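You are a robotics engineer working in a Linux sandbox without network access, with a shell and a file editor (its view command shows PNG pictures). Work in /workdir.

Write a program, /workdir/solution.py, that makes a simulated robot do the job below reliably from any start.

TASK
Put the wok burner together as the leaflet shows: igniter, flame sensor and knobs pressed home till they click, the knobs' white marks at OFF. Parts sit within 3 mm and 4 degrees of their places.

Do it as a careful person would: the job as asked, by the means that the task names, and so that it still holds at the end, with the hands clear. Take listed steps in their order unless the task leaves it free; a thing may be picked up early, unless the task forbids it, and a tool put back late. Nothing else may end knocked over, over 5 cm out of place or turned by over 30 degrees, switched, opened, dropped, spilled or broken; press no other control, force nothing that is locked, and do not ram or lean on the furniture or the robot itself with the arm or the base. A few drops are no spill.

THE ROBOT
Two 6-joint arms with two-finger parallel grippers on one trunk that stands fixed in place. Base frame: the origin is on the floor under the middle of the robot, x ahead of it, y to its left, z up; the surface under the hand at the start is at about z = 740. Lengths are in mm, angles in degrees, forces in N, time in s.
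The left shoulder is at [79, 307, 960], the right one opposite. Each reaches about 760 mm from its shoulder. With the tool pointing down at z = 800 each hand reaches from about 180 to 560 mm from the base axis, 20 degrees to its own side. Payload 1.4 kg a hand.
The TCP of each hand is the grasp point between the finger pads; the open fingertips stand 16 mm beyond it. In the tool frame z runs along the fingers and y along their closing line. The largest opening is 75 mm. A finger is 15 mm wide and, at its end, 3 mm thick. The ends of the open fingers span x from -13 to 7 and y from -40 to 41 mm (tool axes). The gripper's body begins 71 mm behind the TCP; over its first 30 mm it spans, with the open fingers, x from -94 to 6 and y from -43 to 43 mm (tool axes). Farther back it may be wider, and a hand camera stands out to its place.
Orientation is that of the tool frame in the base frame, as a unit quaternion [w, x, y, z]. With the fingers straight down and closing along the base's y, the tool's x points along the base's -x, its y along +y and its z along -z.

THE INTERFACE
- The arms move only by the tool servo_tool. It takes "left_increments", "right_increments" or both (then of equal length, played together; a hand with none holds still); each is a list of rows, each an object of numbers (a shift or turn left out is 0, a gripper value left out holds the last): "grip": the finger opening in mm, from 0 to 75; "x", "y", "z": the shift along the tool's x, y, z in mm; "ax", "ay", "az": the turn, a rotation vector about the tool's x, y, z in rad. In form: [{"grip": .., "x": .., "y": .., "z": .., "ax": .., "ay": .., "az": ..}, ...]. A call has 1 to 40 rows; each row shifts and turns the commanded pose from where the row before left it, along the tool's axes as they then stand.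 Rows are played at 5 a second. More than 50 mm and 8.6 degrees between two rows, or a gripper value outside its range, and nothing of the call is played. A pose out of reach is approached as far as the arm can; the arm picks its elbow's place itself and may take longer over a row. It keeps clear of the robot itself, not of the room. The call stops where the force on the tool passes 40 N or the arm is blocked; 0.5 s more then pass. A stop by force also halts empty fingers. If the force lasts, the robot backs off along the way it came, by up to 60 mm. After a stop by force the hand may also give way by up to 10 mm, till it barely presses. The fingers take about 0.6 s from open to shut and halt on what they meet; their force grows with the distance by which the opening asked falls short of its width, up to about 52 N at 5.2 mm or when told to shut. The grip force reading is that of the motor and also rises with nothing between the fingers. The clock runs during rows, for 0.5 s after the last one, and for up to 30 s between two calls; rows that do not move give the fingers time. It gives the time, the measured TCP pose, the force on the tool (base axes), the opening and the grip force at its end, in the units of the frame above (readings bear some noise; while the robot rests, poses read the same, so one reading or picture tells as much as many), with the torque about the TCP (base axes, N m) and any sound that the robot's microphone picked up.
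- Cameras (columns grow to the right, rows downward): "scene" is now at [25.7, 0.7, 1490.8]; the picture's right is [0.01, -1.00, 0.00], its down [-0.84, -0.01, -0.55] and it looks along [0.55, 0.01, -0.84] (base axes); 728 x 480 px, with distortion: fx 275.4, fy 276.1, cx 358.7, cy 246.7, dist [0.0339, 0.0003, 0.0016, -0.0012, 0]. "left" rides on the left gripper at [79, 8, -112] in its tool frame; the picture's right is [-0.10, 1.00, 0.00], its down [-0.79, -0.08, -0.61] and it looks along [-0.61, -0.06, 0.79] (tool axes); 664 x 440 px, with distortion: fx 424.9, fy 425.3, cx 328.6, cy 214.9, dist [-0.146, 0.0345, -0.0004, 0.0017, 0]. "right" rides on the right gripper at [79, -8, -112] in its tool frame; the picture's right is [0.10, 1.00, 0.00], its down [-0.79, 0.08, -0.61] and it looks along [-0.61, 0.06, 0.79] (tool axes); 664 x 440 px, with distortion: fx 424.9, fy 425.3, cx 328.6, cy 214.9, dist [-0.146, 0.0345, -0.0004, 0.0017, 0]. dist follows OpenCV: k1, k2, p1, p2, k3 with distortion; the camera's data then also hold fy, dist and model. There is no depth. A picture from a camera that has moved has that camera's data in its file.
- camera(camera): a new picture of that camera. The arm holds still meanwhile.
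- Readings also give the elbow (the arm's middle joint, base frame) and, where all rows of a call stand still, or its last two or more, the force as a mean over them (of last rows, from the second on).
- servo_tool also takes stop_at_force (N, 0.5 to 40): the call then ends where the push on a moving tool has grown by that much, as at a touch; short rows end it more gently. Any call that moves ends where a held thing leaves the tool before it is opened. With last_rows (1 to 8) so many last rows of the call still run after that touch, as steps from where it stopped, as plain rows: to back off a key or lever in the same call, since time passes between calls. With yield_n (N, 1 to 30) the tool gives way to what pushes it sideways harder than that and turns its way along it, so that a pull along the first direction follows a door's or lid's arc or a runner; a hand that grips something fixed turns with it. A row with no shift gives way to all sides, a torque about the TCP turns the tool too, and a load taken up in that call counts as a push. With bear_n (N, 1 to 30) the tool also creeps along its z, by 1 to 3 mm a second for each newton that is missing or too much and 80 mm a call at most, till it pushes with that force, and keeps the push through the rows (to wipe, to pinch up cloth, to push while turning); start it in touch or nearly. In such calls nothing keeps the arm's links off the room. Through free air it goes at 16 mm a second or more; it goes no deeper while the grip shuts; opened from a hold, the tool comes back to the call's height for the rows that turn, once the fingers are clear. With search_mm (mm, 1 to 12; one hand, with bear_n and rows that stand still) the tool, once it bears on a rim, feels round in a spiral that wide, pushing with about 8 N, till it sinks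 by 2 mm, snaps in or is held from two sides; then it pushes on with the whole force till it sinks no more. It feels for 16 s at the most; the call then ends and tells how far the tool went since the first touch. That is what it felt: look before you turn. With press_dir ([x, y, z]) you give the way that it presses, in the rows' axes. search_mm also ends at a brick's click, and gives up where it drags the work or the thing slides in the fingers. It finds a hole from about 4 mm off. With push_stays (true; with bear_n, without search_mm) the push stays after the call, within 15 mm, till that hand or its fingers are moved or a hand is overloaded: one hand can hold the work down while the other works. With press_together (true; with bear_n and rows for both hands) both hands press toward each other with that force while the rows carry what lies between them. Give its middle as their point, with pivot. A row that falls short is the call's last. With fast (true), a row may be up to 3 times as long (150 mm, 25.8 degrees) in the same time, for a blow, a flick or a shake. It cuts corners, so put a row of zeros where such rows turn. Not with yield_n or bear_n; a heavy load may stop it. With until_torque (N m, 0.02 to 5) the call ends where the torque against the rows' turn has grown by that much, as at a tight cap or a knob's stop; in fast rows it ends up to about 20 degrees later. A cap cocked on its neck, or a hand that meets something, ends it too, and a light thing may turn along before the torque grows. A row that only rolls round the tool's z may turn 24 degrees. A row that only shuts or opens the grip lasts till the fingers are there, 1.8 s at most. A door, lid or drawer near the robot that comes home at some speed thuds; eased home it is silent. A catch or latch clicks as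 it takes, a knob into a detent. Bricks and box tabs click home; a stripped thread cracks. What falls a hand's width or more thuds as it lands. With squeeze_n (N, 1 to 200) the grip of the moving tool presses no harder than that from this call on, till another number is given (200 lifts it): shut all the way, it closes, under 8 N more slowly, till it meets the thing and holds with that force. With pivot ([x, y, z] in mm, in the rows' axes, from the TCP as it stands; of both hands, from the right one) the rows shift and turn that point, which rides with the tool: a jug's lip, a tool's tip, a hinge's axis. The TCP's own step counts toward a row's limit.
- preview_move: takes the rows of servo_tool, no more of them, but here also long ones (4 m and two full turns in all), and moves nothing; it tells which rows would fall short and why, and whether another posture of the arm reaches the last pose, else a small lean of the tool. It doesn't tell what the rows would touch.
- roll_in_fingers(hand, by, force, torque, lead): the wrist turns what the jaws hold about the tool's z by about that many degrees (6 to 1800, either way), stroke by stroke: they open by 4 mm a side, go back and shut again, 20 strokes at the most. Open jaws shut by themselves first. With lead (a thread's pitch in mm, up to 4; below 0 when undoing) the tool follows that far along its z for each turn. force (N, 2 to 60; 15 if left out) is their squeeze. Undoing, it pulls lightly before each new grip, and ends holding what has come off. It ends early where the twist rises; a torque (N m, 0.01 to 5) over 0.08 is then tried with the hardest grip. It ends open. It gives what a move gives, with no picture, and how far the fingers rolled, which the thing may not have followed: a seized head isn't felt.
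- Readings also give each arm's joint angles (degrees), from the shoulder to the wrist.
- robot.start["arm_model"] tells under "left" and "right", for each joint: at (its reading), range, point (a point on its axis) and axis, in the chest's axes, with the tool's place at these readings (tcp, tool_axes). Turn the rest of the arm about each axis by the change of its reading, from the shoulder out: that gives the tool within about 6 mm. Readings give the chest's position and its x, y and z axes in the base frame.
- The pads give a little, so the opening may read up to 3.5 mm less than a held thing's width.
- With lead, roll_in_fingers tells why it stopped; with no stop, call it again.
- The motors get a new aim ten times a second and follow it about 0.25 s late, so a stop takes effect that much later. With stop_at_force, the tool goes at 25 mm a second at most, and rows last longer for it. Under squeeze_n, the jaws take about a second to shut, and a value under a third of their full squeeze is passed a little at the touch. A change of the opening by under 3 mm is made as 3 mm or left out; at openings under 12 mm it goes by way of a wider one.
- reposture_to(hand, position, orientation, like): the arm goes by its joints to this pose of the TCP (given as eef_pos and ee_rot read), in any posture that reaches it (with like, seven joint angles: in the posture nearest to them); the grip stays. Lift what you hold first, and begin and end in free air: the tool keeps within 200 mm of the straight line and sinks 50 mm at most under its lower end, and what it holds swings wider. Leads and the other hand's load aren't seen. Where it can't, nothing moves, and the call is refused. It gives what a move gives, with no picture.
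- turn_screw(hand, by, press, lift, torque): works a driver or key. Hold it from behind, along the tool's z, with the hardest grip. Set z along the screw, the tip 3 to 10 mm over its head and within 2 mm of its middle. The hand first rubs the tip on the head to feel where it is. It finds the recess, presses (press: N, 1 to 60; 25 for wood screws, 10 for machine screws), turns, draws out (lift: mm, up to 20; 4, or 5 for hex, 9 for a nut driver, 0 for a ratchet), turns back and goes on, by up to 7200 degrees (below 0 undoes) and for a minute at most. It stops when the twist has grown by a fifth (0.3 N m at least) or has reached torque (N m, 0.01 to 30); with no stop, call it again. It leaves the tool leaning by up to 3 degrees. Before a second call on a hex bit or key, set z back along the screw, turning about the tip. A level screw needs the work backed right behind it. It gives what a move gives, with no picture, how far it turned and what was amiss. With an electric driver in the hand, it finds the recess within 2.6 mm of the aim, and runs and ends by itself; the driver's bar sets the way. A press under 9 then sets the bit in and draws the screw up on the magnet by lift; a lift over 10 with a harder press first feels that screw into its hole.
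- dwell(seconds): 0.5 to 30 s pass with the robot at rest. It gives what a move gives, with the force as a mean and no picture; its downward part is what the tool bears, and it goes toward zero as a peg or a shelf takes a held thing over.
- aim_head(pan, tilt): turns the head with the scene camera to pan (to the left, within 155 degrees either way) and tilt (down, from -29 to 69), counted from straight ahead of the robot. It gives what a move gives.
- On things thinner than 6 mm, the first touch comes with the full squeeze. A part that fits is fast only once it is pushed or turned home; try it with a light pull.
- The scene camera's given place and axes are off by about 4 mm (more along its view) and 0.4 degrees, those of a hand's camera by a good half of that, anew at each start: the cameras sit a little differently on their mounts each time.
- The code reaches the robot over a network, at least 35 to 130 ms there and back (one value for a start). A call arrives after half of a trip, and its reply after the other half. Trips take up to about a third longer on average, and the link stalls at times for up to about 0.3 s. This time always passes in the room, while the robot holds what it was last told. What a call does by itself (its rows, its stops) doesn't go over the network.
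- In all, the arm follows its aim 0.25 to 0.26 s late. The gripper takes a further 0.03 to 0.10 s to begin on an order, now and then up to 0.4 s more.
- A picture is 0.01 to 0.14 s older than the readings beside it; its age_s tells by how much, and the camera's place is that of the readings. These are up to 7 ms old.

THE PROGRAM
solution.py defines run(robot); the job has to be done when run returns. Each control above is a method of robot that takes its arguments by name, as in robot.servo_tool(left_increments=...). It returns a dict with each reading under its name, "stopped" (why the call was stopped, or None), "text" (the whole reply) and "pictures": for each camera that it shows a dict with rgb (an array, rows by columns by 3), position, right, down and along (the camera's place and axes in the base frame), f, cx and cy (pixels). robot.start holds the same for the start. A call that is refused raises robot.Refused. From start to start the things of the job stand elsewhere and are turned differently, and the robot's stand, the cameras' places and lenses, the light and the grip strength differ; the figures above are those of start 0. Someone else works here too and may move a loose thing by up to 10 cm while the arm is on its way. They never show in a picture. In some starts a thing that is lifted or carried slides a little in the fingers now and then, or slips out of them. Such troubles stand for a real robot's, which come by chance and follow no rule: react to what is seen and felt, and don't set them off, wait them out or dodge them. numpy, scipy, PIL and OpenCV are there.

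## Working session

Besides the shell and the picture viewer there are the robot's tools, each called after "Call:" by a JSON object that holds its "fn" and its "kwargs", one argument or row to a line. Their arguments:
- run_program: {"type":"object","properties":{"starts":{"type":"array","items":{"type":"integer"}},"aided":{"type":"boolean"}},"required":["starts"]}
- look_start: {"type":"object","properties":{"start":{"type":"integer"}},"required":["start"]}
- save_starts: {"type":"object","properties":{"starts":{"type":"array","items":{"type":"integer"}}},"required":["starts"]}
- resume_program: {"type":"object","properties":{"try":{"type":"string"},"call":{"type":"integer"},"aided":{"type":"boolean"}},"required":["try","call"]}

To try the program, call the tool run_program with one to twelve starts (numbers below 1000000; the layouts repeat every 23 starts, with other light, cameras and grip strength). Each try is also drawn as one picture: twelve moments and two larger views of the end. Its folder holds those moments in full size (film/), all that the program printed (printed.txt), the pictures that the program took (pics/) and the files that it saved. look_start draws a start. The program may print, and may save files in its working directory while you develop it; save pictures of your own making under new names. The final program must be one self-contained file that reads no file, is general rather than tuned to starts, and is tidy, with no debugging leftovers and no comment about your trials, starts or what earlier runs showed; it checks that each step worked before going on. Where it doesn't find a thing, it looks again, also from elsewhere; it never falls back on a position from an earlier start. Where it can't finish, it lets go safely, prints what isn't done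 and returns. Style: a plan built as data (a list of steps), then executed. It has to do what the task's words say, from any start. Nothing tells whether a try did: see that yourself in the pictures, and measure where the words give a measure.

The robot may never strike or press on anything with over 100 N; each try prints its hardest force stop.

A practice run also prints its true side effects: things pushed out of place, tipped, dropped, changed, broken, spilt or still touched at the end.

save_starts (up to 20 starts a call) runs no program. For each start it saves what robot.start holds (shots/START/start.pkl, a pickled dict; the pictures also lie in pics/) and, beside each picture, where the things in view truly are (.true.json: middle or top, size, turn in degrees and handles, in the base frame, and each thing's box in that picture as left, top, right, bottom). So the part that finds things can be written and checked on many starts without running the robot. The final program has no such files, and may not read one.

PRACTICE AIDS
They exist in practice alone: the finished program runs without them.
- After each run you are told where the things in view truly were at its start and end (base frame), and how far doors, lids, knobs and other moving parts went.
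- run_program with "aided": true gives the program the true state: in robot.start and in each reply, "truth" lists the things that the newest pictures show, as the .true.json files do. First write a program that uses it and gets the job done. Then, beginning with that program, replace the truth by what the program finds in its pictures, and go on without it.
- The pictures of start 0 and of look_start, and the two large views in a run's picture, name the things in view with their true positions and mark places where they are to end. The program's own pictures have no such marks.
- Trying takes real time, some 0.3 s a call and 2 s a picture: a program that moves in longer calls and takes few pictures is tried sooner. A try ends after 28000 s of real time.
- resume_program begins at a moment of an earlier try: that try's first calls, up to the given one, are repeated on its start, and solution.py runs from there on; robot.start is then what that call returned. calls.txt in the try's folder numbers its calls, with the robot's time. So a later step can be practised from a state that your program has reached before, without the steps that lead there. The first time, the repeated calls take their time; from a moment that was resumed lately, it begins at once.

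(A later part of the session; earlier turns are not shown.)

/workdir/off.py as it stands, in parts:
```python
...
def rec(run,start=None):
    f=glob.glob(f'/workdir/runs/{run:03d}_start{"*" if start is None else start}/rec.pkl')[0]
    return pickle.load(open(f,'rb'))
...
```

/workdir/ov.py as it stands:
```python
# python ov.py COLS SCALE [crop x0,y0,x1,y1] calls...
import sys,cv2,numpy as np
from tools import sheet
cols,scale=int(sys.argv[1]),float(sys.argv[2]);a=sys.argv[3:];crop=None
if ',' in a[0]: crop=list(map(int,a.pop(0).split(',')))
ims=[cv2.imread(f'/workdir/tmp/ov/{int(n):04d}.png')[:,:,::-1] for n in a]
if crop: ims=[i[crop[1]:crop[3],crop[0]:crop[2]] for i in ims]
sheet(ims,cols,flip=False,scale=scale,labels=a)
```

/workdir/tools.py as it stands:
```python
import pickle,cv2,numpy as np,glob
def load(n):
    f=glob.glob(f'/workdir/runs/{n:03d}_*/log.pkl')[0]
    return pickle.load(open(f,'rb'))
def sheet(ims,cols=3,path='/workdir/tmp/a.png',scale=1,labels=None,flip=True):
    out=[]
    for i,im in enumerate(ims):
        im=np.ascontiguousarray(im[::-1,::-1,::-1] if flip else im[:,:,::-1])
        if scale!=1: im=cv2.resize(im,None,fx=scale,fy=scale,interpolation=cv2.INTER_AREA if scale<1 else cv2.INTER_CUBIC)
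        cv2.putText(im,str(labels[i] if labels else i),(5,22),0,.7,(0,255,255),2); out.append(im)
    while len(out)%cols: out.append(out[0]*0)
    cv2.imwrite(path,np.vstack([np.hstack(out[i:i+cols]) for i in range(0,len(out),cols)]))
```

```bash
cd /workdir && cat > tmp/tr.py <<'E'
import sys,off,numpy as np
run,start=int(sys.argv[1]),int(sys.argv[2]);lo,hi=int(sys.argv[3]),int(sys.argv[4])
s,log=off.rec(run,start)[:2]
for i,(n,k,e) in enumerate(log,1):
    if lo<=i<=hi and e.get('truth'):
        print(i,n,[(t['name'],t['centre'],t.get('turn'),t.get('size')) for t in e['truth'] if any(w in t['name'] for w in sys.argv[5:])])
E
cp tmp/tr.py tr.py; python tr.py 16 1 284 354 support base | cut -c1-400; python - <<'E'
import off
s,log=off.rec(16,1)[:2]
print(log[300][2]['truth'])
print(log[300][2]['text'])
E
```

```text
284 camera [('wok burner base', [390.0, 6.0, 783.0], None, [260.0, 290.0, 86.0]), ('pan support', [410.0, -248.0, 777.0], None, [75.0, 12.0, 66.0]), ('pan support', [410.0, -368.0, 777.0], None, [75.0, 12.0, 66.0]), ('pan support', [485.0, -248.0, 777.0], None, [75.0, 12.0, 66.0]), ('pan support', [485.0, -368.0, 777.0], None, [75.0, 12.0, 66.0])]
285 servo_tool [('wok burner base', [390.0, 6.0, 783.0], None, [260.0, 290.0, 86.0]), ('pan support', [410.0, -248.0, 777.0], None, [75.0, 12.0, 66.0]), ('pan support', [405.0, -367.0, 793.0], None, [75.0, 12.0, 66.0]), ('pan support', [485.0, -248.0, 777.0], None, [75.0, 12.0, 66.0]), ('pan support', [485.0, -368.0, 777.0], None, [75.0, 12.0, 66.0])]
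286 servo_tool [('wok burner base', [390.0, 6.0, 783.0], None, [260.0, 290.0, 86.0]), ('pan support', [410.0, -248.0, 777.0], None, [75.0, 12.0, 66.0]), ('pan support', [473.0, 34.0, 918.0], None, [75.0, 12.0, 66.0]), ('pan support', [485.0, -248.0, 777.0], None, [75.0, 12.0, 66.0]), ('pan support', [485.0, -368.0, 777.0], None, [75.0, 12.0, 66.0])]
287 servo_tool [('wok burner base', [390.0, 6.0, 783.0], None, [260.0, 290.0, 86.0]), ('pan support', [410.0, -248.0, 777.0], None, [75.0, 12.0, 66.0]), ('pan support', [489.0, 46.0, 878.0], None, [75.0, 12.0, 66.0]), ('pan support', [485.0, -248.0, 777.0], None, [75.0, 12.0, 66.0]), ('pan support', [485.0, -368.0, 777.0], None, [75.0, 12.0, 66.0])]
288 camera [('wok burner base', [390.0, 6.0, 783.0], None, [260.0, 290.0, 86.0]), ('pan support', [410.0, -248.0, 777.0], None, [75.0, 12.0, 66.0]), ('pan support', [489.0, 46.0, 878.0], None, [75.0, 12.0, 66.0]), ('pan support', [485.0, -248.0, 777.0], None, [75.0, 12.0, 66.0]), ('pan support', [485.0, -368.0, 777.0], None, [75.0, 12.0, 66.0])]
289 servo_tool [('wok burner base', [390.0, 6.0, 783.0], None, [260.0, 290.0, 86.0]), ('pan support', [410.0, -248.0, 777.0], None, [75.0, 12.0, 66.0]), ('pan support', [477.0, 63.0, 862.0], None, [75.0, 12.0, 66.0]), ('pan support', [485.0, -248.0, 777.0], None, [75.0, 12.0, 66.0]), ('pan support', [485.0, -368.0, 777.0], None, [75.0, 12.0, 66.0])]
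290 servo_tool [('wok burner base', [390.0, 6.0, 783.0], None, [260.0, 290.0, 86.0]), ('pan support', [410.0, -248.0, 777.0], None, [75.0, 12.0, 66.0]), ('pan support', [480.0, 63.0, 871.0], None, [75.0, 12.0, 66.0]), ('pan support', [485.0, -248.0, 777.0], None, [75.0, 12.0, 66.0]), ('pan support', [485.0, -368.0, 777.0], None, [75.0, 12.0, 66.0])]
291 servo_tool [('wok burner base', [390.0, 6.0, 783.0], None, [260.0, 290.0, 86.0]), ('pan support', [410.0, -248.0, 777.0], None, [75.0, 12.0, 66.0]), ('pan support', [479.0, 63.0, 868.0], None, [75.0, 12.0, 66.0]), ('pan support', [485.0, -248.0, 777.0], None, [75.0, 12.0, 66.0]), ('pan support', [485.0, -368.0, 777.0], None, [75.0, 12.0, 66.0])]
292 camera [('wok burner base', [390.0, 6.0, 783.0], None, [260.0, 290.0, 86.0]), ('pan support', [410.0, -248.0, 777.0], None, [75.0, 12.0, 66.0]), ('pan support', [479.0, 63.0, 868.0], None, [75.0, 12.0, 66.0]), ('pan support', [485.0, -248.0, 777.0], None, [75.0, 12.0, 66.0]), ('pan support', [485.0, -368.0, 777.0], None, [75.0, 12.0, 66.0])]
293 servo_tool [('wok burner base', [390.0, 6.0, 783.0], None, [260.0, 290.0, 86.0]), ('pan support', [410.0, -248.0, 777.0], None, [75.0, 12.0, 66.0]), ('pan support', [480.0, 63.0, 859.0], None, [75.0, 12.0, 66.0]), ('pan support', [485.0, -248.0, 777.0], None, [75.0, 12.0, 66.0]), ('pan support', [485.0, -368.0, 777.0], None, [75.0, 12.0, 66.0])]
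294 servo_tool [('wok burner base', [390.0, 6.0, 783.0], None, [260.0, 290.0, 86.0]), ('pan support', [410.0, -248.0, 777.0], None, [75.0, 12.0, 66.0]), ('pan support', [479.0, 61.0, 860.0], None, [75.0, 12.0, 66.0]), ('pan support', [485.0, -248.0, 777.0], None, [75.0, 12.0, 66.0]), ('pan support', [485.0, -368.0, 777.0], None, [75.0, 12.0, 66.0])]
295 servo_tool [('wok burner base', [390.0, 6.0, 783.0], None, [260.0, 290.0, 86.0]), ('pan support', [410.0, -248.0, 777.0], None, [75.0, 12.0, 66.0]), ('pan support', [480.0, 63.0, 864.0], None, [75.0, 12.0, 66.0]), ('pan support', [485.0, -248.0, 777.0], None, [75.0, 12.0, 66.0]), ('pan support', [485.0, -368.0, 777.0], None, [75.0, 12.0, 66.0])]
296 servo_tool [('wok burner base', [390.0, 6.0, 783.0], None, [260.0, 290.0, 86.0]), ('pan support', [410.0, -248.0, 777.0], None, [75.0, 12.0, 66.0]), ('pan support', [481.0, 64.0, 859.0], None, [75.0, 12.0, 66.0]), ('pan support', [485.0, -248.0, 777.0], None, [75.0, 12.0, 66.0]), ('pan support', [485.0, -368.0, 777.0], None, [75.0, 12.0, 66.0])]
297 servo_tool [('wok burner base', [390.0, 6.0, 783.0], None, [260.0, 290.0, 86.0]), ('pan support', [410.0, -248.0, 777.0], None, [75.0, 12.0, 66.0]), ('pan support', [481.0, 64.0, 859.0], None, [75.0, 12.0, 66.0]), ('pan support', [485.0, -248.0, 777.0], None, [75.0, 12.0, 66.0]), ('pan support', [485.0, -368.0, 777.0], None, [75.0, 12.0, 66.0])]
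298 servo_tool [('wok burner base', [390.0, 6.0, 783.0], None, [260.0, 290.0, 86.0]), ('pan support', [410.0, -248.0, 777.0], None, [75.0, 12.0, 66.0]), ('pan support', [481.0, 64.0, 859.0], None, [75.0, 12.0, 66.0]), ('pan support', [485.0, -248.0, 777.0], None, [75.0, 12.0, 66.0]), ('pan support', [485.0, -368.0, 777.0], None, [75.0, 12.0, 66.0])]
299 servo_tool [('wok burner base', [390.0, 6.0, 783.0], None, [260.0, 290.0, 86.0]), ('pan support', [410.0, -248.0, 777.0], None, [75.0, 12.0, 66.0]), ('pan support', [481.0, 64.0, 859.0], None, [75.0, 12.0, 66.0]), ('pan support', [485.0, -248.0, 777.0], None, [75.0, 12.0, 66.0]), ('pan support', [485.0, -368.0, 777.0], None, [75.0, 12.0, 66.0])]
300 servo_tool [('wok burner base', [390.0, 6.0, 783.0], None, [260.0, 290.0, 86.0]), ('pan support', [410.0, -248.0, 777.0], None, [75.0, 12.0, 66.0]), ('pan support', [481.0, 64.0, 859.0], None, [75.0, 12.0, 66.0]), ('pan support', [485.0, -248.0, 777.0], None, [75.0, 12.0, 66.0]), ('pan support', [485.0, -368.0, 777.0], None, [75.0, 12.0, 66.0])]
301 camera [('wok burner base', [390.0, 6.0, 783.0], None, [260.0, 290.0, 86.0]), ('pan support', [410.0, -248.0, 777.0], None, [75.0, 12.0, 66.0]), ('pan support', [481.0, 64.0, 859.0], None, [75.0, 12.0, 66.0]), ('pan support', [485.0, -248.0, 777.0], None, [75.0, 12.0, 66.0]), ('pan support', [485.0, -368.0, 777.0], None, [75.0, 12.0, 66.0])]
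302 servo_tool [('wok burner base', [390.0, 6.0, 783.0], None, [260.0, 290.0, 86.0]), ('pan support', [410.0, -248.0, 777.0], None, [75.0, 12.0, 66.0]), ('pan support', [476.0, 59.0, 871.0], None, [75.0, 12.0, 66.0]), ('pan support', [485.0, -248.0, 777.0], None, [75.0, 12.0, 66.0]), ('pan support', [485.0, -368.0, 777.0], None, [75.0, 12.0, 66.0])]
303 camera [('wok burner base', [390.0, 6.0, 783.0], None, [260.0, 290.0, 86.0]), ('pan support', [410.0, -248.0, 777.0], None, [75.0, 12.0, 66.0]), ('pan support', [476.0, 59.0, 871.0], None, [75.0, 12.0, 66.0]), ('pan support', [485.0, -248.0, 777.0], None, [75.0, 12.0, 66.0]), ('pan support', [485.0, -368.0, 777.0], None, [75.0, 12.0, 66.0])]
304 servo_tool [('wok burner base', [390.0, 6.0, 783.0], None, [260.0, 290.0, 86.0]), ('pan support', [410.0, -248.0, 777.0], None, [75.0, 12.0, 66.0]), ('pan support', [480.0, 62.0, 866.0], None, [75.0, 12.0, 66.0]), ('pan support', [485.0, -248.0, 777.0], None, [75.0, 12.0, 66.0]), ('pan support', [485.0, -368.0, 777.0], None, [75.0, 12.0, 66.0])]
305 servo_tool [('wok burner base', [390.0, 6.0, 783.0], None, [260.0, 290.0, 86.0]), ('pan support', [410.0, -248.0, 777.0], None, [75.0, 12.0, 66.0]), ('pan support', [483.0, 64.0, 872.0], None, [75.0, 12.0, 66.0]), ('pan support', [485.0, -248.0, 777.0], None, [75.0, 12.0, 66.0]), ('pan support', [485.0, -368.0, 777.0], None, [75.0, 12.0, 66.0])]
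306 servo_tool [('wok burner base', [390.0, 6.0, 783.0], None, [260.0, 290.0, 86.0]), ('pan support', [410.0, -248.0, 777.0], None, [75.0, 12.0, 66.0]), ('pan support', [479.0, 61.0, 860.0], None, [75.0, 12.0, 66.0]), ('pan support', [485.0, -248.0, 777.0], None, [75.0, 12.0, 66.0]), ('pan support', [485.0, -368.0, 777.0], None, [75.0, 12.0, 66.0])]
307 servo_tool [('wok burner base', [390.0, 6.0, 783.0], None, [260.0, 290.0, 86.0]), ('pan support', [410.0, -248.0, 777.0], None, [75.0, 12.0, 66.0]), ('pan support', [484.0, 63.0, 874.0], None, [75.0, 12.0, 66.0]), ('pan support', [485.0, -248.0, 777.0], None, [75.0, 12.0, 66.0]), ('pan support', [485.0, -368.0, 777.0], None, [75.0, 12.0, 66.0])]
308 servo_tool [('wok burner base', [390.0, 6.0, 783.0], None, [260.0, 290.0, 86.0]), ('pan support', [410.0, -248.0, 777.0], None, [75.0, 12.0, 66.0]), ('pan support', [481.0, 62.0, 862.0], None, [75.0, 12.0, 66.0]), ('pan support', [485.0, -248.0, 777.0], None, [75.0, 12.0, 66.0]), ('pan support', [485.0, -368.0, 777.0], None, [75.0, 12.0, 66.0])]
309 servo_tool [('wok burner base', [390.0, 6.0, 783.0], None, [260.0, 290.0, 86.0]), ('pan support', [410.0, -248.0, 777.0], None, [75.0, 12.0, 66.0]), ('pan support', [480.0, 61.0, 865.0], None, [75.0, 12.0, 66.0]), ('pan support', [485.0, -248.0, 777.0], None, [75.0, 12.0, 66.0]), ('pan support', [485.0, -368.0, 777.0], None, [75.0, 12.0, 66.0])]
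310 camera [('wok burner base', [390.0, 6.0, 783.0], None, [260.0, 290.0, 86.0]), ('pan support', [410.0, -248.0, 777.0], None, [75.0, 12.0, 66.0]), ('pan support', [480.0, 61.0, 865.0], None, [75.0, 12.0, 66.0]), ('pan support', [485.0, -248.0, 777.0], None, [75.0, 12.0, 66.0]), ('pan support', [485.0, -368.0, 777.0], None, [75.0, 12.0, 66.0])]
311 servo_tool [('wok burner base', [390.0, 6.0, 783.0], None, [260.0, 290.0, 86.0]), ('pan support', [410.0, -248.0, 777.0], None, [75.0, 12.0, 66.0]), ('pan support', [481.0, 63.0, 862.0], None, [75.0, 12.0, 66.0]), ('pan support', [485.0, -248.0, 777.0], None, [75.0, 12.0, 66.0]), ('pan support', [485.0, -368.0, 777.0], None, [75.0, 12.0, 66.0])]
312 servo_tool [('wok burner base', [390.0, 6.0, 783.0], None, [260.0, 290.0, 86.0]), ('pan support', [410.0, -248.0, 777.0], None, [75.0, 12.0, 66.0]), ('pan support', [482.0, 64.0, 865.0], None, [75.0, 12.0, 66.0]), ('pan support', [485.0, -248.0, 777.0], None, [75.0, 12.0, 66.0]), ('pan support', [485.0, -368.0, 777.0], None, [75.0, 12.0, 66.0])]
313 servo_tool [('wok burner base', [390.0, 6.0, 783.0], None, [260.0, 290.0, 86.0]), ('pan support', [410.0, -248.0, 777.0], None, [75.0, 12.0, 66.0]), ('pan support', [482.0, 64.0, 862.0], None, [75.0, 12.0, 66.0]), ('pan support', [485.0, -248.0, 777.0], None, [75.0, 12.0, 66.0]), ('pan support', [485.0, -368.0, 777.0], None, [75.0, 12.0, 66.0])]
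314 servo_tool [('wok burner base', [390.0, 6.0, 783.0], None, [260.0, 290.0, 86.0]), ('pan support', [410.0, -248.0, 777.0], None, [75.0, 12.0, 66.0]), ('pan support', [482.0, 63.0, 860.0], None, [75.0, 12.0, 66.0]), ('pan support', [485.0, -248.0, 777.0], None, [75.0, 12.0, 66.0]), ('pan support', [485.0, -368.0, 777.0], None, [75.0, 12.0, 66.0])]
315 servo_tool [('wok burner base', [390.0, 6.0, 783.0], None, [260.0, 290.0, 86.0]), ('pan support', [410.0, -248.0, 777.0], None, [75.0, 12.0, 66.0]), ('pan support', [482.0, 64.0, 863.0], None, [75.0, 12.0, 66.0]), ('pan support', [485.0, -248.0, 777.0], None, [75.0, 12.0, 66.0]), ('pan support', [485.0, -368.0, 777.0], None, [75.0, 12.0, 66.0])]
316 servo_tool [('wok burner base', [390.0, 6.0, 783.0], None, [260.0, 290.0, 86.0]), ('pan support', [410.0, -248.0, 777.0], None, [75.0, 12.0, 66.0]), ('pan support', [482.0, 64.0, 860.0], None, [75.0, 12.0, 66.0]), ('pan support', [485.0, -248.0, 777.0], None, [75.0, 12.0, 66.0]), ('pan support', [485.0, -368.0, 777.0], None, [75.0, 12.0, 66.0])]
317 servo_tool [('wok burner base', [390.0, 6.0, 783.0], None, [260.0, 290.0, 86.0]), ('pan support', [410.0, -248.0, 777.0], None, [75.0, 12.0, 66.0]), ('pan support', [481.0, 64.0, 859.0], None, [75.0, 12.0, 66.0]), ('pan support', [485.0, -248.0, 777.0], None, [75.0, 12.0, 66.0]), ('pan support', [485.0, -368.0, 777.0], None, [75.0, 12.0, 66.0])]
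318 servo_tool [('wok burner base', [390.0, 6.0, 783.0], None, [260.0, 290.0, 86.0]), ('pan support', [410.0, -248.0, 777.0], None, [75.0, 12.0, 66.0]), ('pan support', [482.0, 64.0, 862.0], None, [75.0, 12.0, 66.0]), ('pan support', [485.0, -248.0, 777.0], None, [75.0, 12.0, 66.0]), ('pan support', [485.0, -368.0, 777.0], None, [75.0, 12.0, 66.0])]
319 servo_tool [('wok burner base', [390.0, 6.0, 783.0], None, [260.0, 290.0, 86.0]), ('pan support', [410.0, -248.0, 777.0], None, [75.0, 12.0, 66.0]), ('pan support', [482.0, 64.0, 859.0], None, [75.0, 12.0, 66.0]), ('pan support', [485.0, -248.0, 777.0], None, [75.0, 12.0, 66.0]), ('pan support', [485.0, -368.0, 777.0], None, [75.0, 12.0, 66.0])]
320 servo_tool [('wok burner base', [390.0, 6.0, 783.0], None, [260.0, 290.0, 86.0]), ('pan support', [410.0, -248.0, 777.0], None, [75.0, 12.0, 66.0]), ('pan support', [482.0, 64.0, 859.0], None, [75.0, 12.0, 66.0]), ('pan support', [485.0, -248.0, 777.0], None, [75.0, 12.0, 66.0]), ('pan support', [485.0, -368.0, 777.0], None, [75.0, 12.0, 66.0])]
321 servo_tool [('wok burner base', [390.0, 6.0, 783.0], None, [260.0, 290.0, 86.0]), ('pan support', [410.0, -248.0, 777.0], None, [75.0, 12.0, 66.0]), ('pan support', [482.0, 64.0, 859.0], None, [75.0, 12.0, 66.0]), ('pan support', [485.0, -248.0, 777.0], None, [75.0, 12.0, 66.0]), ('pan support', [485.0, -368.0, 777.0], None, [75.0, 12.0, 66.0])]
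322 servo_tool [('wok burner base', [390.0, 6.0, 783.0], None, [260.0, 290.0, 86.0]), ('pan support', [410.0, -248.0, 777.0], None, [75.0, 12.0, 66.0]), ('pan support', [482.0, 64.0, 859.0], None, [75.0, 12.0, 66.0]), ('pan support', [485.0, -248.0, 777.0], None, [75.0, 12.0, 66.0]), ('pan support', [485.0, -368.0, 777.0], None, [75.0, 12.0, 66.0])]
323 servo_tool [('wok burner base', [390.0, 6.0, 783.0], None, [260.0, 290.0, 86.0]), ('pan support', [410.0, -248.0, 777.0], None, [75.0, 12.0, 66.0]), ('pan support', [483.0, 64.0, 859.0], None, [75.0, 12.0, 66.0]), ('pan support', [485.0, -248.0, 777.0], None, [75.0, 12.0, 66.0]), ('pan support', [485.0, -368.0, 777.0], None, [75.0, 12.0, 66.0])]
324 camera [('wok burner base', [390.0, 6.0, 783.0], None, [260.0, 290.0, 86.0]), ('pan support', [410.0, -248.0, 777.0], None, [75.0, 12.0, 66.0]), ('pan support', [483.0, 64.0, 859.0], None, [75.0, 12.0, 66.0]), ('pan support', [485.0, -248.0, 777.0], None, [75.0, 12.0, 66.0]), ('pan support', [485.0, -368.0, 777.0], None, [75.0, 12.0, 66.0])]
325 servo_tool [('wok burner base', [390.0, 6.0, 783.0], None, [260.0, 290.0, 86.0]), ('pan support', [410.0, -248.0, 777.0], None, [75.0, 12.0, 66.0]), ('pan support', [478.0, 59.0, 869.0], None, [75.0, 12.0, 66.0]), ('pan support', [485.0, -248.0, 777.0], None, [75.0, 12.0, 66.0]), ('pan support', [485.0, -368.0, 777.0], None, [75.0, 12.0, 66.0])]
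326 camera [('wok burner base', [390.0, 6.0, 783.0], None, [260.0, 290.0, 86.0]), ('pan support', [410.0, -248.0, 777.0], None, [75.0, 12.0, 66.0]), ('pan support', [478.0, 59.0, 869.0], None, [75.0, 12.0, 66.0]), ('pan support', [485.0, -248.0, 777.0], None, [75.0, 12.0, 66.0]), ('pan support', [485.0, -368.0, 777.0], None, [75.0, 12.0, 66.0])]
327 servo_tool [('wok burner base', [390.0, 6.0, 783.0], None, [260.0, 290.0, 86.0]), ('pan support', [410.0, -248.0, 777.0], None, [75.0, 12.0, 66.0]), ('pan support', [482.0, 61.0, 865.0], None, [75.0, 12.0, 66.0]), ('pan support', [485.0, -248.0, 777.0], None, [75.0, 12.0, 66.0]), ('pan support', [485.0, -368.0, 777.0], None, [75.0, 12.0, 66.0])]
328 camera [('wok burner base', [390.0, 6.0, 783.0], None, [260.0, 290.0, 86.0]), ('pan support', [410.0, -248.0, 777.0], None, [75.0, 12.0, 66.0]), ('pan support', [482.0, 61.0, 865.0], None, [75.0, 12.0, 66.0]), ('pan support', [485.0, -248.0, 777.0], None, [75.0, 12.0, 66.0]), ('pan support', [485.0, -368.0, 777.0], None, [75.0, 12.0, 66.0])]
329 servo_tool [('wok burner base', [390.0, 6.0, 783.0], None, [260.0, 290.0, 86.0]), ('pan support', [410.0, -248.0, 777.0], None, [75.0, 12.0, 66.0]), ('pan support', [483.0, 62.0, 863.0], None, [75.0, 12.0, 66.0]), ('pan support', [485.0, -248.0, 777.0], None, [75.0, 12.0, 66.0]), ('pan support', [485.0, -368.0, 777.0], None, [75.0, 12.0, 66.0])]
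330 servo_tool [('wok burner base', [390.0, 6.0, 783.0], None, [260.0, 290.0, 86.0]), ('pan support', [410.0, -248.0, 777.0], None, [75.0, 12.0, 66.0]), ('pan support', [483.0, 62.0, 862.0], None, [75.0, 12.0, 66.0]), ('pan support', [485.0, -248.0, 777.0], None, [75.0, 12.0, 66.0]), ('pan support', [485.0, -368.0, 777.0], None, [75.0, 12.0, 66.0])]
331 servo_tool [('wok burner base', [390.0, 6.0, 783.0], None, [260.0, 290.0, 86.0]), ('pan support', [410.0, -248.0, 777.0], None, [75.0, 12.0, 66.0]), ('pan support', [483.0, 62.0, 862.0], None, [75.0, 12.0, 66.0]), ('pan support', [485.0, -248.0, 777.0], None, [75.0, 12.0, 66.0]), ('pan support', [485.0, -368.0, 777.0], None, [75.0, 12.0, 66.0])]
332 servo_tool [('wok burner base', [390.0, 6.0, 783.0], None, [260.0, 290.0, 86.0]), ('pan support', [410.0, -248.0, 777.0], None, [75.0, 12.0, 66.0]), ('pan support', [483.0, 62.0, 862.0], None, [75.0, 12.0, 66.0]), ('pan support', [485.0, -248.0, 777.0], None, [75.0, 12.0, 66.0]), ('pan support', [485.0, -368.0, 777.0], None, [75.0, 12.0, 66.0])]
333 servo_tool [('wok burner base', [390.0, 6.0, 783.0], None, [260.0, 290.0, 86.0]), ('pan support', [410.0, -248.0, 777.0], None, [75.0, 12.0, 66.0]), ('pan support', [483.0, 63.0, 861.0], None, [75.0, 12.0, 66.0]), ('pan support', [485.0, -248.0, 777.0], None, [75.0, 12.0, 66.0]), ('pan support', [485.0, -368.0, 777.0], None, [75.0, 12.0, 66.0])]
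334 servo_tool [('wok burner base', [390.0, 6.0, 783.0], None, [260.0, 290.0, 86.0]), ('pan support', [410.0, -248.0, 777.0], None, [75.0, 12.0, 66.0]), ('pan support', [483.0, 63.0, 861.0], None, [75.0, 12.0, 66.0]), ('pan support', [485.0, -248.0, 777.0], None, [75.0, 12.0, 66.0]), ('pan support', [485.0, -368.0, 777.0], None, [75.0, 12.0, 66.0])]
335 servo_tool [('wok burner base', [390.0, 6.0, 783.0], None, [260.0, 290.0, 86.0]), ('pan support', [410.0, -248.0, 777.0], None, [75.0, 12.0, 66.0]), ('pan support', [487.0, 66.0, 857.0], None, [75.0, 12.0, 66.0]), ('pan support', [485.0, -248.0, 777.0], None, [75.0, 12.0, 66.0]), ('pan support', [485.0, -368.0, 777.0], None, [75.0, 12.0, 66.0])]
336 servo_tool [('wok burner base', [390.0, 6.0, 783.0], None, [260.0, 290.0, 86.0]), ('pan support', [410.0, -248.0, 777.0], None, [75.0, 12.0, 66.0]), ('pan support', [487.0, 66.0, 857.0], None, [75.0, 12.0, 66.0]), ('pan support', [485.0, -248.0, 777.0], None, [75.0, 12.0, 66.0]), ('pan support', [485.0, -368.0, 777.0], None, [75.0, 12.0, 66.0])]
337 servo_tool [('wok burner base', [390.0, 6.0, 783.0], None, [260.0, 290.0, 86.0]), ('pan support', [410.0, -248.0, 777.0], None, [75.0, 12.0, 66.0]), ('pan support', [487.0, 67.0, 857.0], None, [75.0, 12.0, 66.0]), ('pan support', [485.0, -248.0, 777.0], None, [75.0, 12.0, 66.0]), ('pan support', [485.0, -368.0, 777.0], None, [75.0, 12.0, 66.0])]
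338 servo_tool [('wok burner base', [390.0, 6.0, 783.0], None, [260.0, 290.0, 86.0]), ('pan support', [410.0, -248.0, 777.0], None, [75.0, 12.0, 66.0]), ('pan support', [487.0, 67.0, 857.0], None, [75.0, 12.0, 66.0]), ('pan support', [485.0, -248.0, 777.0], None, [75.0, 12.0, 66.0]), ('pan support', [485.0, -368.0, 777.0], None, [75.0, 12.0, 66.0])]
339 servo_tool [('wok burner base', [390.0, 6.0, 783.0], None, [260.0, 290.0, 86.0]), ('pan support', [410.0, -248.0, 777.0], None, [75.0, 12.0, 66.0]), ('pan support', [487.0, 67.0, 857.0], None, [75.0, 12.0, 66.0]), ('pan support', [485.0, -248.0, 777.0], None, [75.0, 12.0, 66.0]), ('pan support', [485.0, -368.0, 777.0], None, [75.0, 12.0, 66.0])]
340 camera [('wok burner base', [390.0, 6.0, 783.0], None, [260.0, 290.0, 86.0]), ('pan support', [410.0, -248.0, 777.0], None, [75.0, 12.0, 66.0]), ('pan support', [487.0, 67.0, 857.0], None, [75.0, 12.0, 66.0]), ('pan support', [485.0, -248.0, 777.0], None, [75.0, 12.0, 66.0]), ('pan support', [485.0, -368.0, 777.0], None, [75.0, 12.0, 66.0])]
341 servo_tool [('wok burner base', [390.0, 6.0, 783.0], None, [260.0, 290.0, 86.0]), ('pan support', [410.0, -248.0, 777.0], None, [75.0, 12.0, 66.0]), ('pan support', [482.0, 62.0, 869.0], None, [75.0, 12.0, 66.0]), ('pan support', [485.0, -248.0, 777.0], None, [75.0, 12.0, 66.0]), ('pan support', [485.0, -368.0, 777.0], None, [75.0, 12.0, 66.0])]
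342 servo_tool [('wok burner base', [390.0, 6.0, 783.0], None, [260.0, 290.0, 86.0]), ('pan support', [410.0, -248.0, 777.0], None, [75.0, 12.0, 66.0]), ('pan support', [483.0, 62.0, 889.0], None, [75.0, 12.0, 66.0]), ('pan support', [485.0, -248.0, 777.0], None, [75.0, 12.0, 66.0]), ('pan support', [485.0, -368.0, 777.0], None, [75.0, 12.0, 66.0])]
343 servo_tool [('wok burner base', [390.0, 6.0, 783.0], None, [260.0, 290.0, 86.0]), ('pan support', [410.0, -248.0, 777.0], None, [75.0, 12.0, 66.0]), ('pan support', [409.0, -366.0, 857.0], None, [75.0, 12.0, 66.0]), ('pan support', [485.0, -248.0, 777.0], None, [75.0, 12.0, 66.0]), ('pan support', [485.0, -368.0, 777.0], None, [75.0, 12.0, 66.0])]
344 servo_tool [('wok burner base', [390.0, 6.0, 783.0], None, [260.0, 290.0, 86.0]), ('pan support', [410.0, -248.0, 777.0], None, [75.0, 12.0, 66.0]), ('pan support', [409.0, -366.0, 834.0], None, [75.0, 12.0, 66.0]), ('pan support', [485.0, -248.0, 777.0], None, [75.0, 12.0, 66.0]), ('pan support', [485.0, -368.0, 777.0], None, [75.0, 12.0, 66.0])]
345 camera [('wok burner base', [390.0, 6.0, 783.0], None, [260.0, 290.0, 86.0]), ('pan support', [410.0, -248.0, 777.0], None, [75.0, 12.0, 66.0]), ('pan support', [409.0, -366.0, 834.0], None, [75.0, 12.0, 66.0]), ('pan support', [485.0, -248.0, 777.0], None, [75.0, 12.0, 66.0]), ('pan support', [485.0, -368.0, 777.0], None, [75.0, 12.0, 66.0])]
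346 servo_tool [('wok burner base', [390.0, 6.0, 783.0], None, [260.0, 290.0, 86.0]), ('pan support', [410.0, -248.0, 777.0], None, [75.0, 12.0, 66.0]), ('pan support', [408.0, -367.0, 800.0], None, [75.0, 12.0, 66.0]), ('pan support', [485.0, -248.0, 777.0], None, [75.0, 12.0, 66.0]), ('pan support', [485.0, -368.0, 777.0], None, [75.0, 12.0, 66.0])]
347 servo_tool [('wok burner base', [390.0, 6.0, 783.0], None, [260.0, 290.0, 86.0]), ('pan support', [410.0, -248.0, 777.0], None, [75.0, 12.0, 66.0]), ('pan support', [408.0, -367.0, 800.0], None, [75.0, 12.0, 66.0]), ('pan support', [485.0, -248.0, 777.0], None, [75.0, 12.0, 66.0]), ('pan support', [485.0, -368.0, 777.0], None, [75.0, 12.0, 66.0])]
348 servo_tool [('wok burner base', [390.0, 6.0, 783.0], None, [260.0, 290.0, 86.0]), ('pan support', [410.0, -248.0, 777.0], None, [75.0, 12.0, 66.0]), ('pan support', [409.0, -367.0, 800.0], None, [75.0, 12.0, 66.0]), ('pan support', [485.0, -248.0, 777.0], None, [75.0, 12.0, 66.0]), ('pan support', [485.0, -368.0, 777.0], None, [75.0, 12.0, 66.0])]
349 camera [('wok burner base', [390.0, 6.0, 783.0], None, [260.0, 290.0, 86.0]), ('pan support', [410.0, -248.0, 777.0], None, [75.0, 12.0, 66.0]), ('pan support', [409.0, -367.0, 800.0], None, [75.0, 12.0, 66.0]), ('pan support', [485.0, -248.0, 777.0], None, [75.0, 12.0, 66.0]), ('pan support', [485.0, -368.0, 777.0], None, [75.0, 12.0, 66.0])]
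350 servo_tool [('wok burner base', [390.0, 6.0, 783.0], None, [260.0, 290.0, 86.0]), ('pan support', [410.0, -248.0, 777.0], None, [75.0, 12.0, 66.0]), ('pan support', [412.0, -368.0, 796.0], None, [75.0, 12.0, 66.0]), ('pan support', [485.0, -248.0, 777.0], None, [75.0, 12.0, 66.0]), ('pan support', [485.0, -368.0, 777.0], None, [75.0, 12.0, 66.0])]
351 servo_tool [('wok burner base', [390.0, 6.0, 783.0], None, [260.0, 290.0, 86.0]), ('pan support', [410.0, -248.0, 777.0], None, [75.0, 12.0, 66.0]), ('pan support', [411.0, -369.0, 796.0], None, [75.0, 12.0, 66.0]), ('pan support', [485.0, -248.0, 777.0], None, [75.0, 12.0, 66.0]), ('pan support', [485.0, -368.0, 777.0], None, [75.0, 12.0, 66.0])]
352 servo_tool [('wok burner base', [390.0, 6.0, 783.0], None, [260.0, 290.0, 86.0]), ('pan support', [410.0, -248.0, 777.0], None, [75.0, 12.0, 66.0]), ('pan support', [410.0, -369.0, 795.0], None, [75.0, 12.0, 66.0]), ('pan support', [485.0, -248.0, 777.0], None, [75.0, 12.0, 66.0]), ('pan support', [485.0, -368.0, 777.0], None, [75.0, 12.0, 66.0])]
353 servo_tool [('wok burner base', [390.0, 6.0, 783.0], None, [260.0, 290.0, 86.0]), ('pan support', [410.0, -248.0, 777.0], None, [75.0, 12.0, 66.0]), ('pan support', [411.0, -367.0, 777.0], None, [75.0, 12.0, 66.0]), ('pan support', [485.0, -248.0, 777.0], None, [75.0, 12.0, 66.0]), ('pan support', [485.0, -368.0, 777.0], None, [75.0, 12.0, 66.0])]
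354 camera [('wok burner base', [390.0, 6.0, 783.0], None, [260.0, 290.0, 86.0]), ('pan support', [410.0, -248.0, 777.0], None, [75.0, 12.0, 66.0]), ('pan support', [411.0, -367.0, 777.0], None, [75.0, 12.0, 66.0]), ('pan support', [485.0, -248.0, 777.0], None, [75.0, 12.0, 66.0]), ('pan support', [485.0, -368.0, 777.0], None, [75.0, 12.0, 66.0])]
[{'name': 'wok burner base', 'centre': [390.0, 6.0, 783.0], 'size': [260.0, 290.0, 86.0], 'yaw': -93.0, 'tilt': 0, 'foot_top_z': [740.0, 826.0]}, {'name': 'burner body', 'centre': [421.0, 5.0, 828.0], 'size': [104.0, 104.0, 36.0], 'yaw': -121.0, 'tilt': 0, 'foot_top_z': [810.0, 846.0]}, {'name': 'outer crown', 'centre': [421.0, 5.0, 834.0], 'size': [104.0, 104.0, 17.0], 'yaw': -101.0, 'tilt': 0, 'foot_top_z': [826.0, 843.0]}, {'name': 'outer cap ring', 'centre': [421.0, 4.0, 842.0], 'size': [108.0, 108.0, 13.0], 'yaw': -149.0, 'tilt': 0, 'foot_top_z': [836.0, 849.0]}, {'name': 'inner crown', 'centre': [420.0, 5.0, 840.0], 'size': [38.0, 38.0, 28.0], 'yaw': -135.0, 'tilt': 0, 'foot_top_z': [826.0, 854.0]}, {'name': 'inner cap', 'centre': [420.0, 5.0, 854.0], 'size': [42.0, 42.0, 14.0], 'yaw': -150.0, 'tilt': 0, 'foot_top_z': [847.0, 861.0]}, {'name': 'pan support', 'centre': [410.0, -248.0, 777.0], 'size': [75.0, 12.0, 66.0], 'yaw': -90.0, 'tilt': 0, 'foot_top_z': [744.0, 810.0]}, {'name': 'pan support', 'centre': [481.0, 64.0, 859.0], 'size': [75.0, 12.0, 66.0], 'yaw': 42.0, 'tilt': 2, 'foot_top_z': [824.0, 893.0]}, {'name': 'pan support', 'centre': [485.0, -248.0, 777.0], 'size': [75.0, 12.0, 66.0], 'yaw': -90.0, 'tilt': 0, 'foot_top_z': [744.0, 810.0]}, {'name': 'pan support', 'centre': [485.0, -368.0, 777.0], 'size': [75.0, 12.0, 66.0], 'yaw': -90.0, 'tilt': 0, 'foot_top_z': [744.0, 810.0]}, {'name': 'igniter pin', 'centre':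 [423.0, 77.0, 831.0], 'size': [12.0, 12.0, 42.0], 'yaw': -30.0, 'tilt': 0, 'foot_top_z': [810.0, 852.0]}, {'name': 'flame sensor', 'centre': [417.0, -67.0, 831.0], 'size': [12.0, 12.0, 42.0], 'yaw': -107.0, 'tilt': 0, 'foot_top_z': [810.0, 852.0]}, {'name': 'gas knob', 'centre': [561.0, -288.0, 759.0], 'size': [42.0, 42.0, 30.0], 'yaw': -119.0, 'tilt': 0, 'foot_top_z': [744.0, 774.0]}, {'name': 'gas knob', 'centre': [648.0, -298.0, 755.0], 'size': [42.0, 42.0, 30.0], 'yaw': -134.0, 'tilt': 0, 'foot_top_z': [740.0, 770.0]}, {'name': 'burner parts tray', 'centre': [450.0, 315.0, 745.0], 'size': [270.0, 320.0, 11.0], 'yaw': -90.0, 'tilt': 0, 'foot_top_z': [740.0, 751.0]}, {'name': 'burner parts tray', 'centre': [445.0, -305.0, 750.0], 'size': [270.0, 320.0, 20.0], 'yaw': -90.0, 'tilt': 0, 'foot_top_z': [740.0, 760.0]}]
taken
```

```bash
cd /workdir && time python rp.py 16 1 356 > tmp/rp.txt; python ov.py 2 0.75 292 301 324 340
```

```text
real	1m24.797s
user	1m39.064s
sys	0m4.512s
```

View /workdir/tmp/a.png

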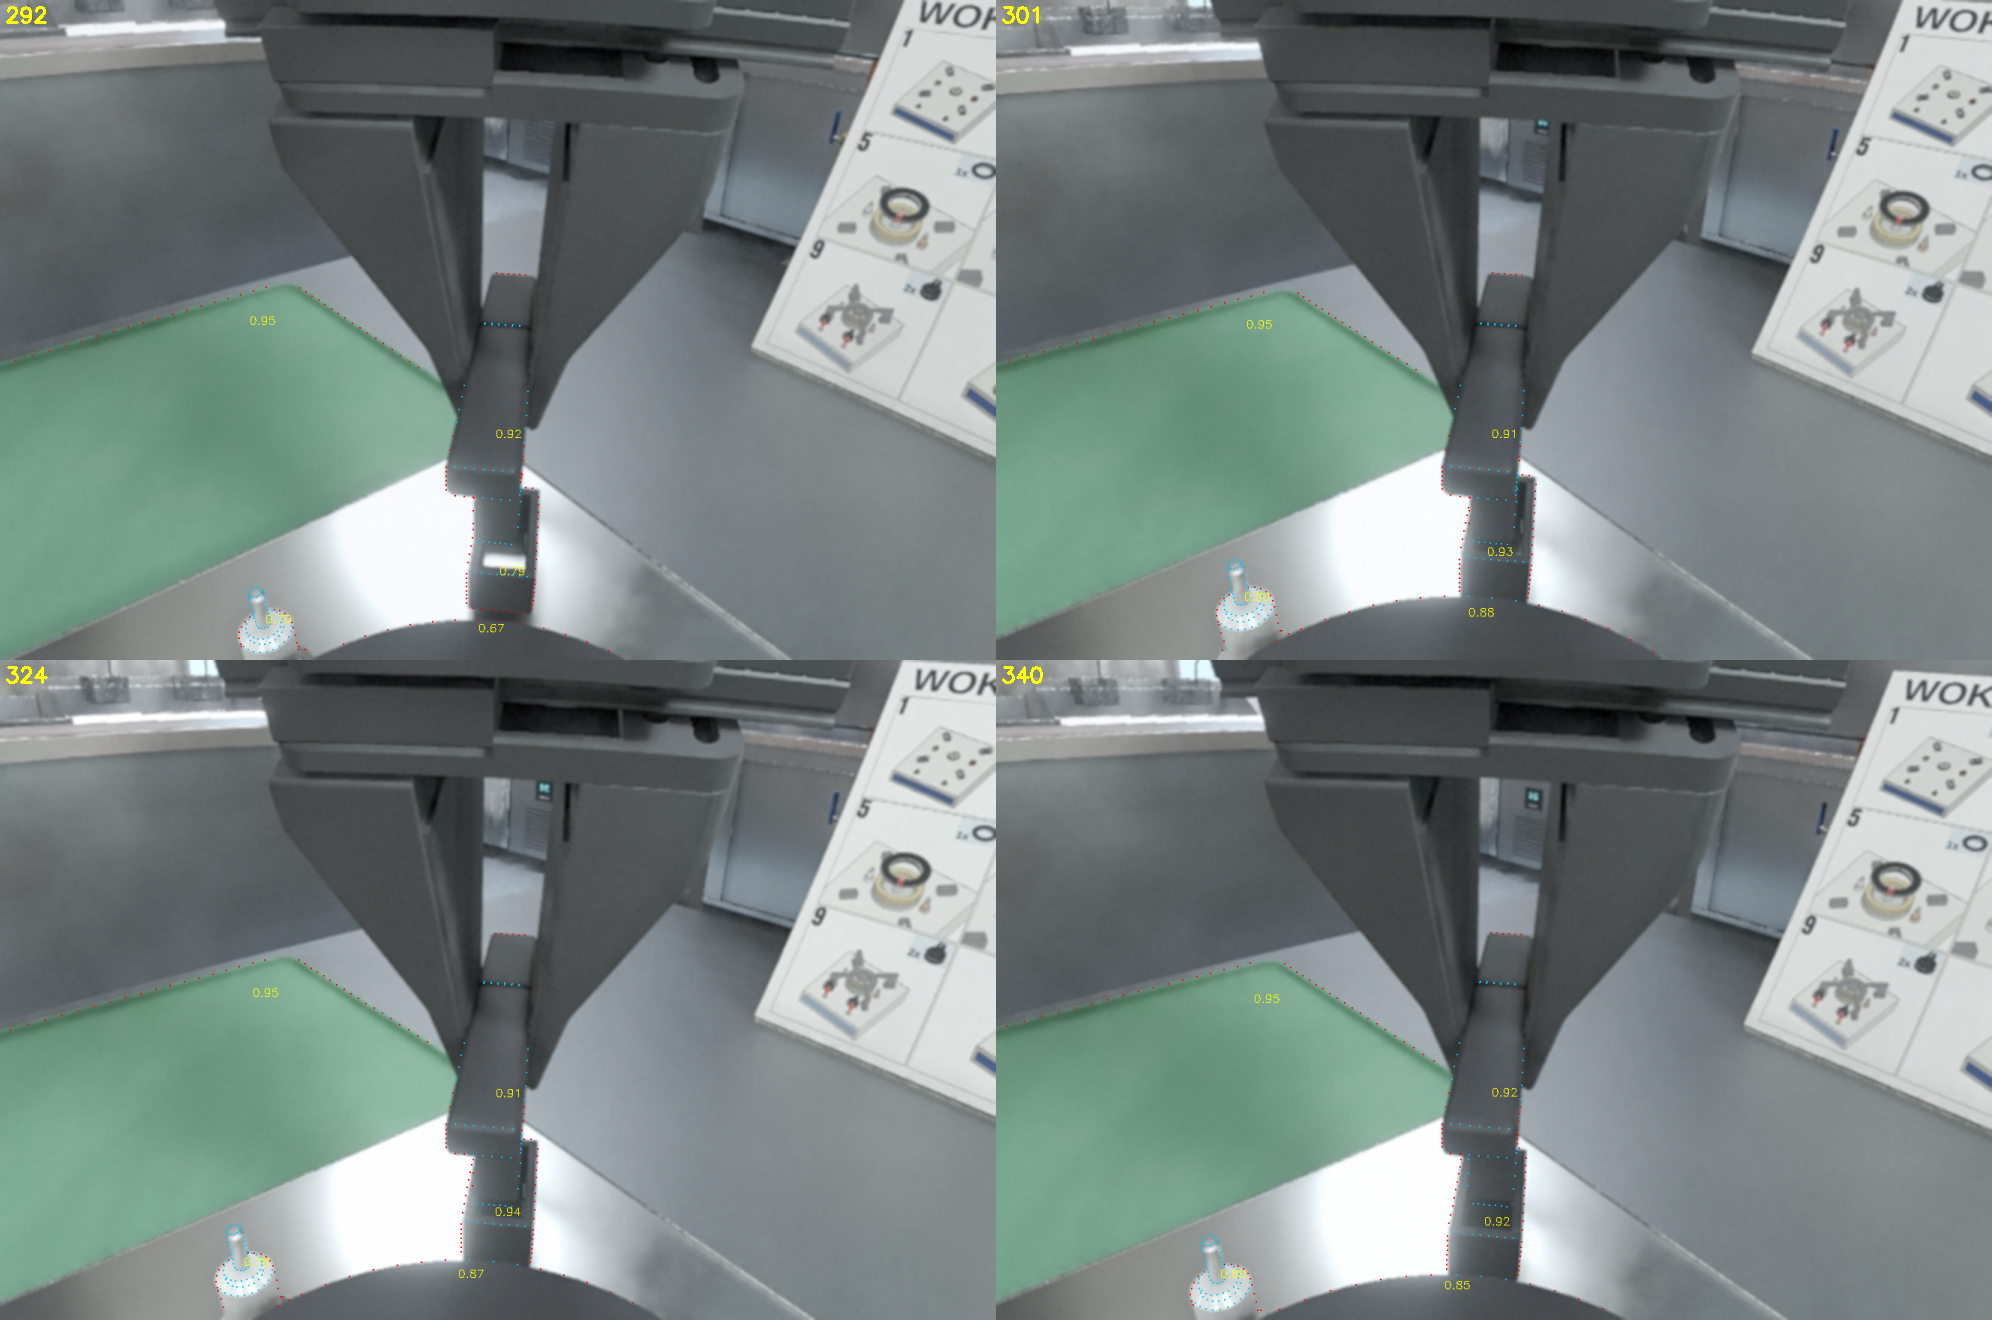

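```bash
cd /workdir && ls runs/016_start1; sed -n '1,3p;272,276p' runs/016_start1/calls.txt | cut -c1-160; python - <<'E'
import off
s,log=off.rec(16,1)[:2]
for i in (272,273,274,275): print(i+1,log[i][0],log[i][2].get('time_s'))
print([k for k in log[280][2]])
print(log[280][2]['text'][:900])
E
```

```text
calls.txt
film
film.png
pics
printed.txt
rec.pkl
solution.py
1 2.8 s servo_tool
2 4.1 s servo_tool
3 8.1 s servo_tool
272 476.3 s servo_tool
273 477.9 s servo_tool
274 478.1 s camera
275 486.1 s servo_tool
276 486.9 s servo_tool
273 servo_tool 477.9
274 camera None
275 servo_tool 486.1
276 servo_tool 486.9
['stopped', 'text', 'time_s', 'left_eef_pos', 'left_ee_rot', 'left_wrist_force', 'left_wrist_torque', 'left_opening', 'left_grasp_force', 'left_joint angles', 'left_elbow', 'right_eef_pos', 'right_ee_rot', 'right_wrist_force', 'right_wrist_torque', 'right_opening', 'right_grasp_force', 'right_joint angles', 'right_elbow', "right joints allow a turn about the tool's z of", 'chest position', 'chest axes', 'head pan, tilt', 'truth', 'pictures']
time_s: 497.6
left_eef_pos: [296.1, 425.4, 991.7]
left_ee_rot: [0.144, -0.161, 0.976, 0.023]
left_wrist_force: [0.2, 0.4, 0.1]
left_wrist_torque: [0.02, 0.02, -0.02]
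left_opening: 57.6
left_grasp_force: 0.0
left_joint angles: [-28.3, -6.8, 0.0, 107.7, 62.5, 87.1, -9.1]
left_elbow: [50.0, 295.2, 1222.0]
right_eef_pos: [412.2, -367.8, 802.9]
right_ee_rot: [0.137, 0.699, 0.682, -0.166]
right_wrist_force: [0.5, 0.1, 1.5]
right_wrist_torque: [0.0, 0.03, -0.02]
right_opening: 27.7
right_grasp_force: 0.0
right_joint angles: [-6.1, 30.1, 0.0, 107.9, 42.0, 114.9, 85.3]
right_elbow: [212.1, -316.0, 1188.0]
right joints allow a turn about the tool's z of: [30.0, -210.0]
chest position: [0.1, -0.1, 960.3]
chest axes: [[1.0, 0.0, 0.0], [0.0, 1.0, 0.0], [0.0, 0.0, 1.0]]
head pan, tilt: [-0.4, 58.4]
```

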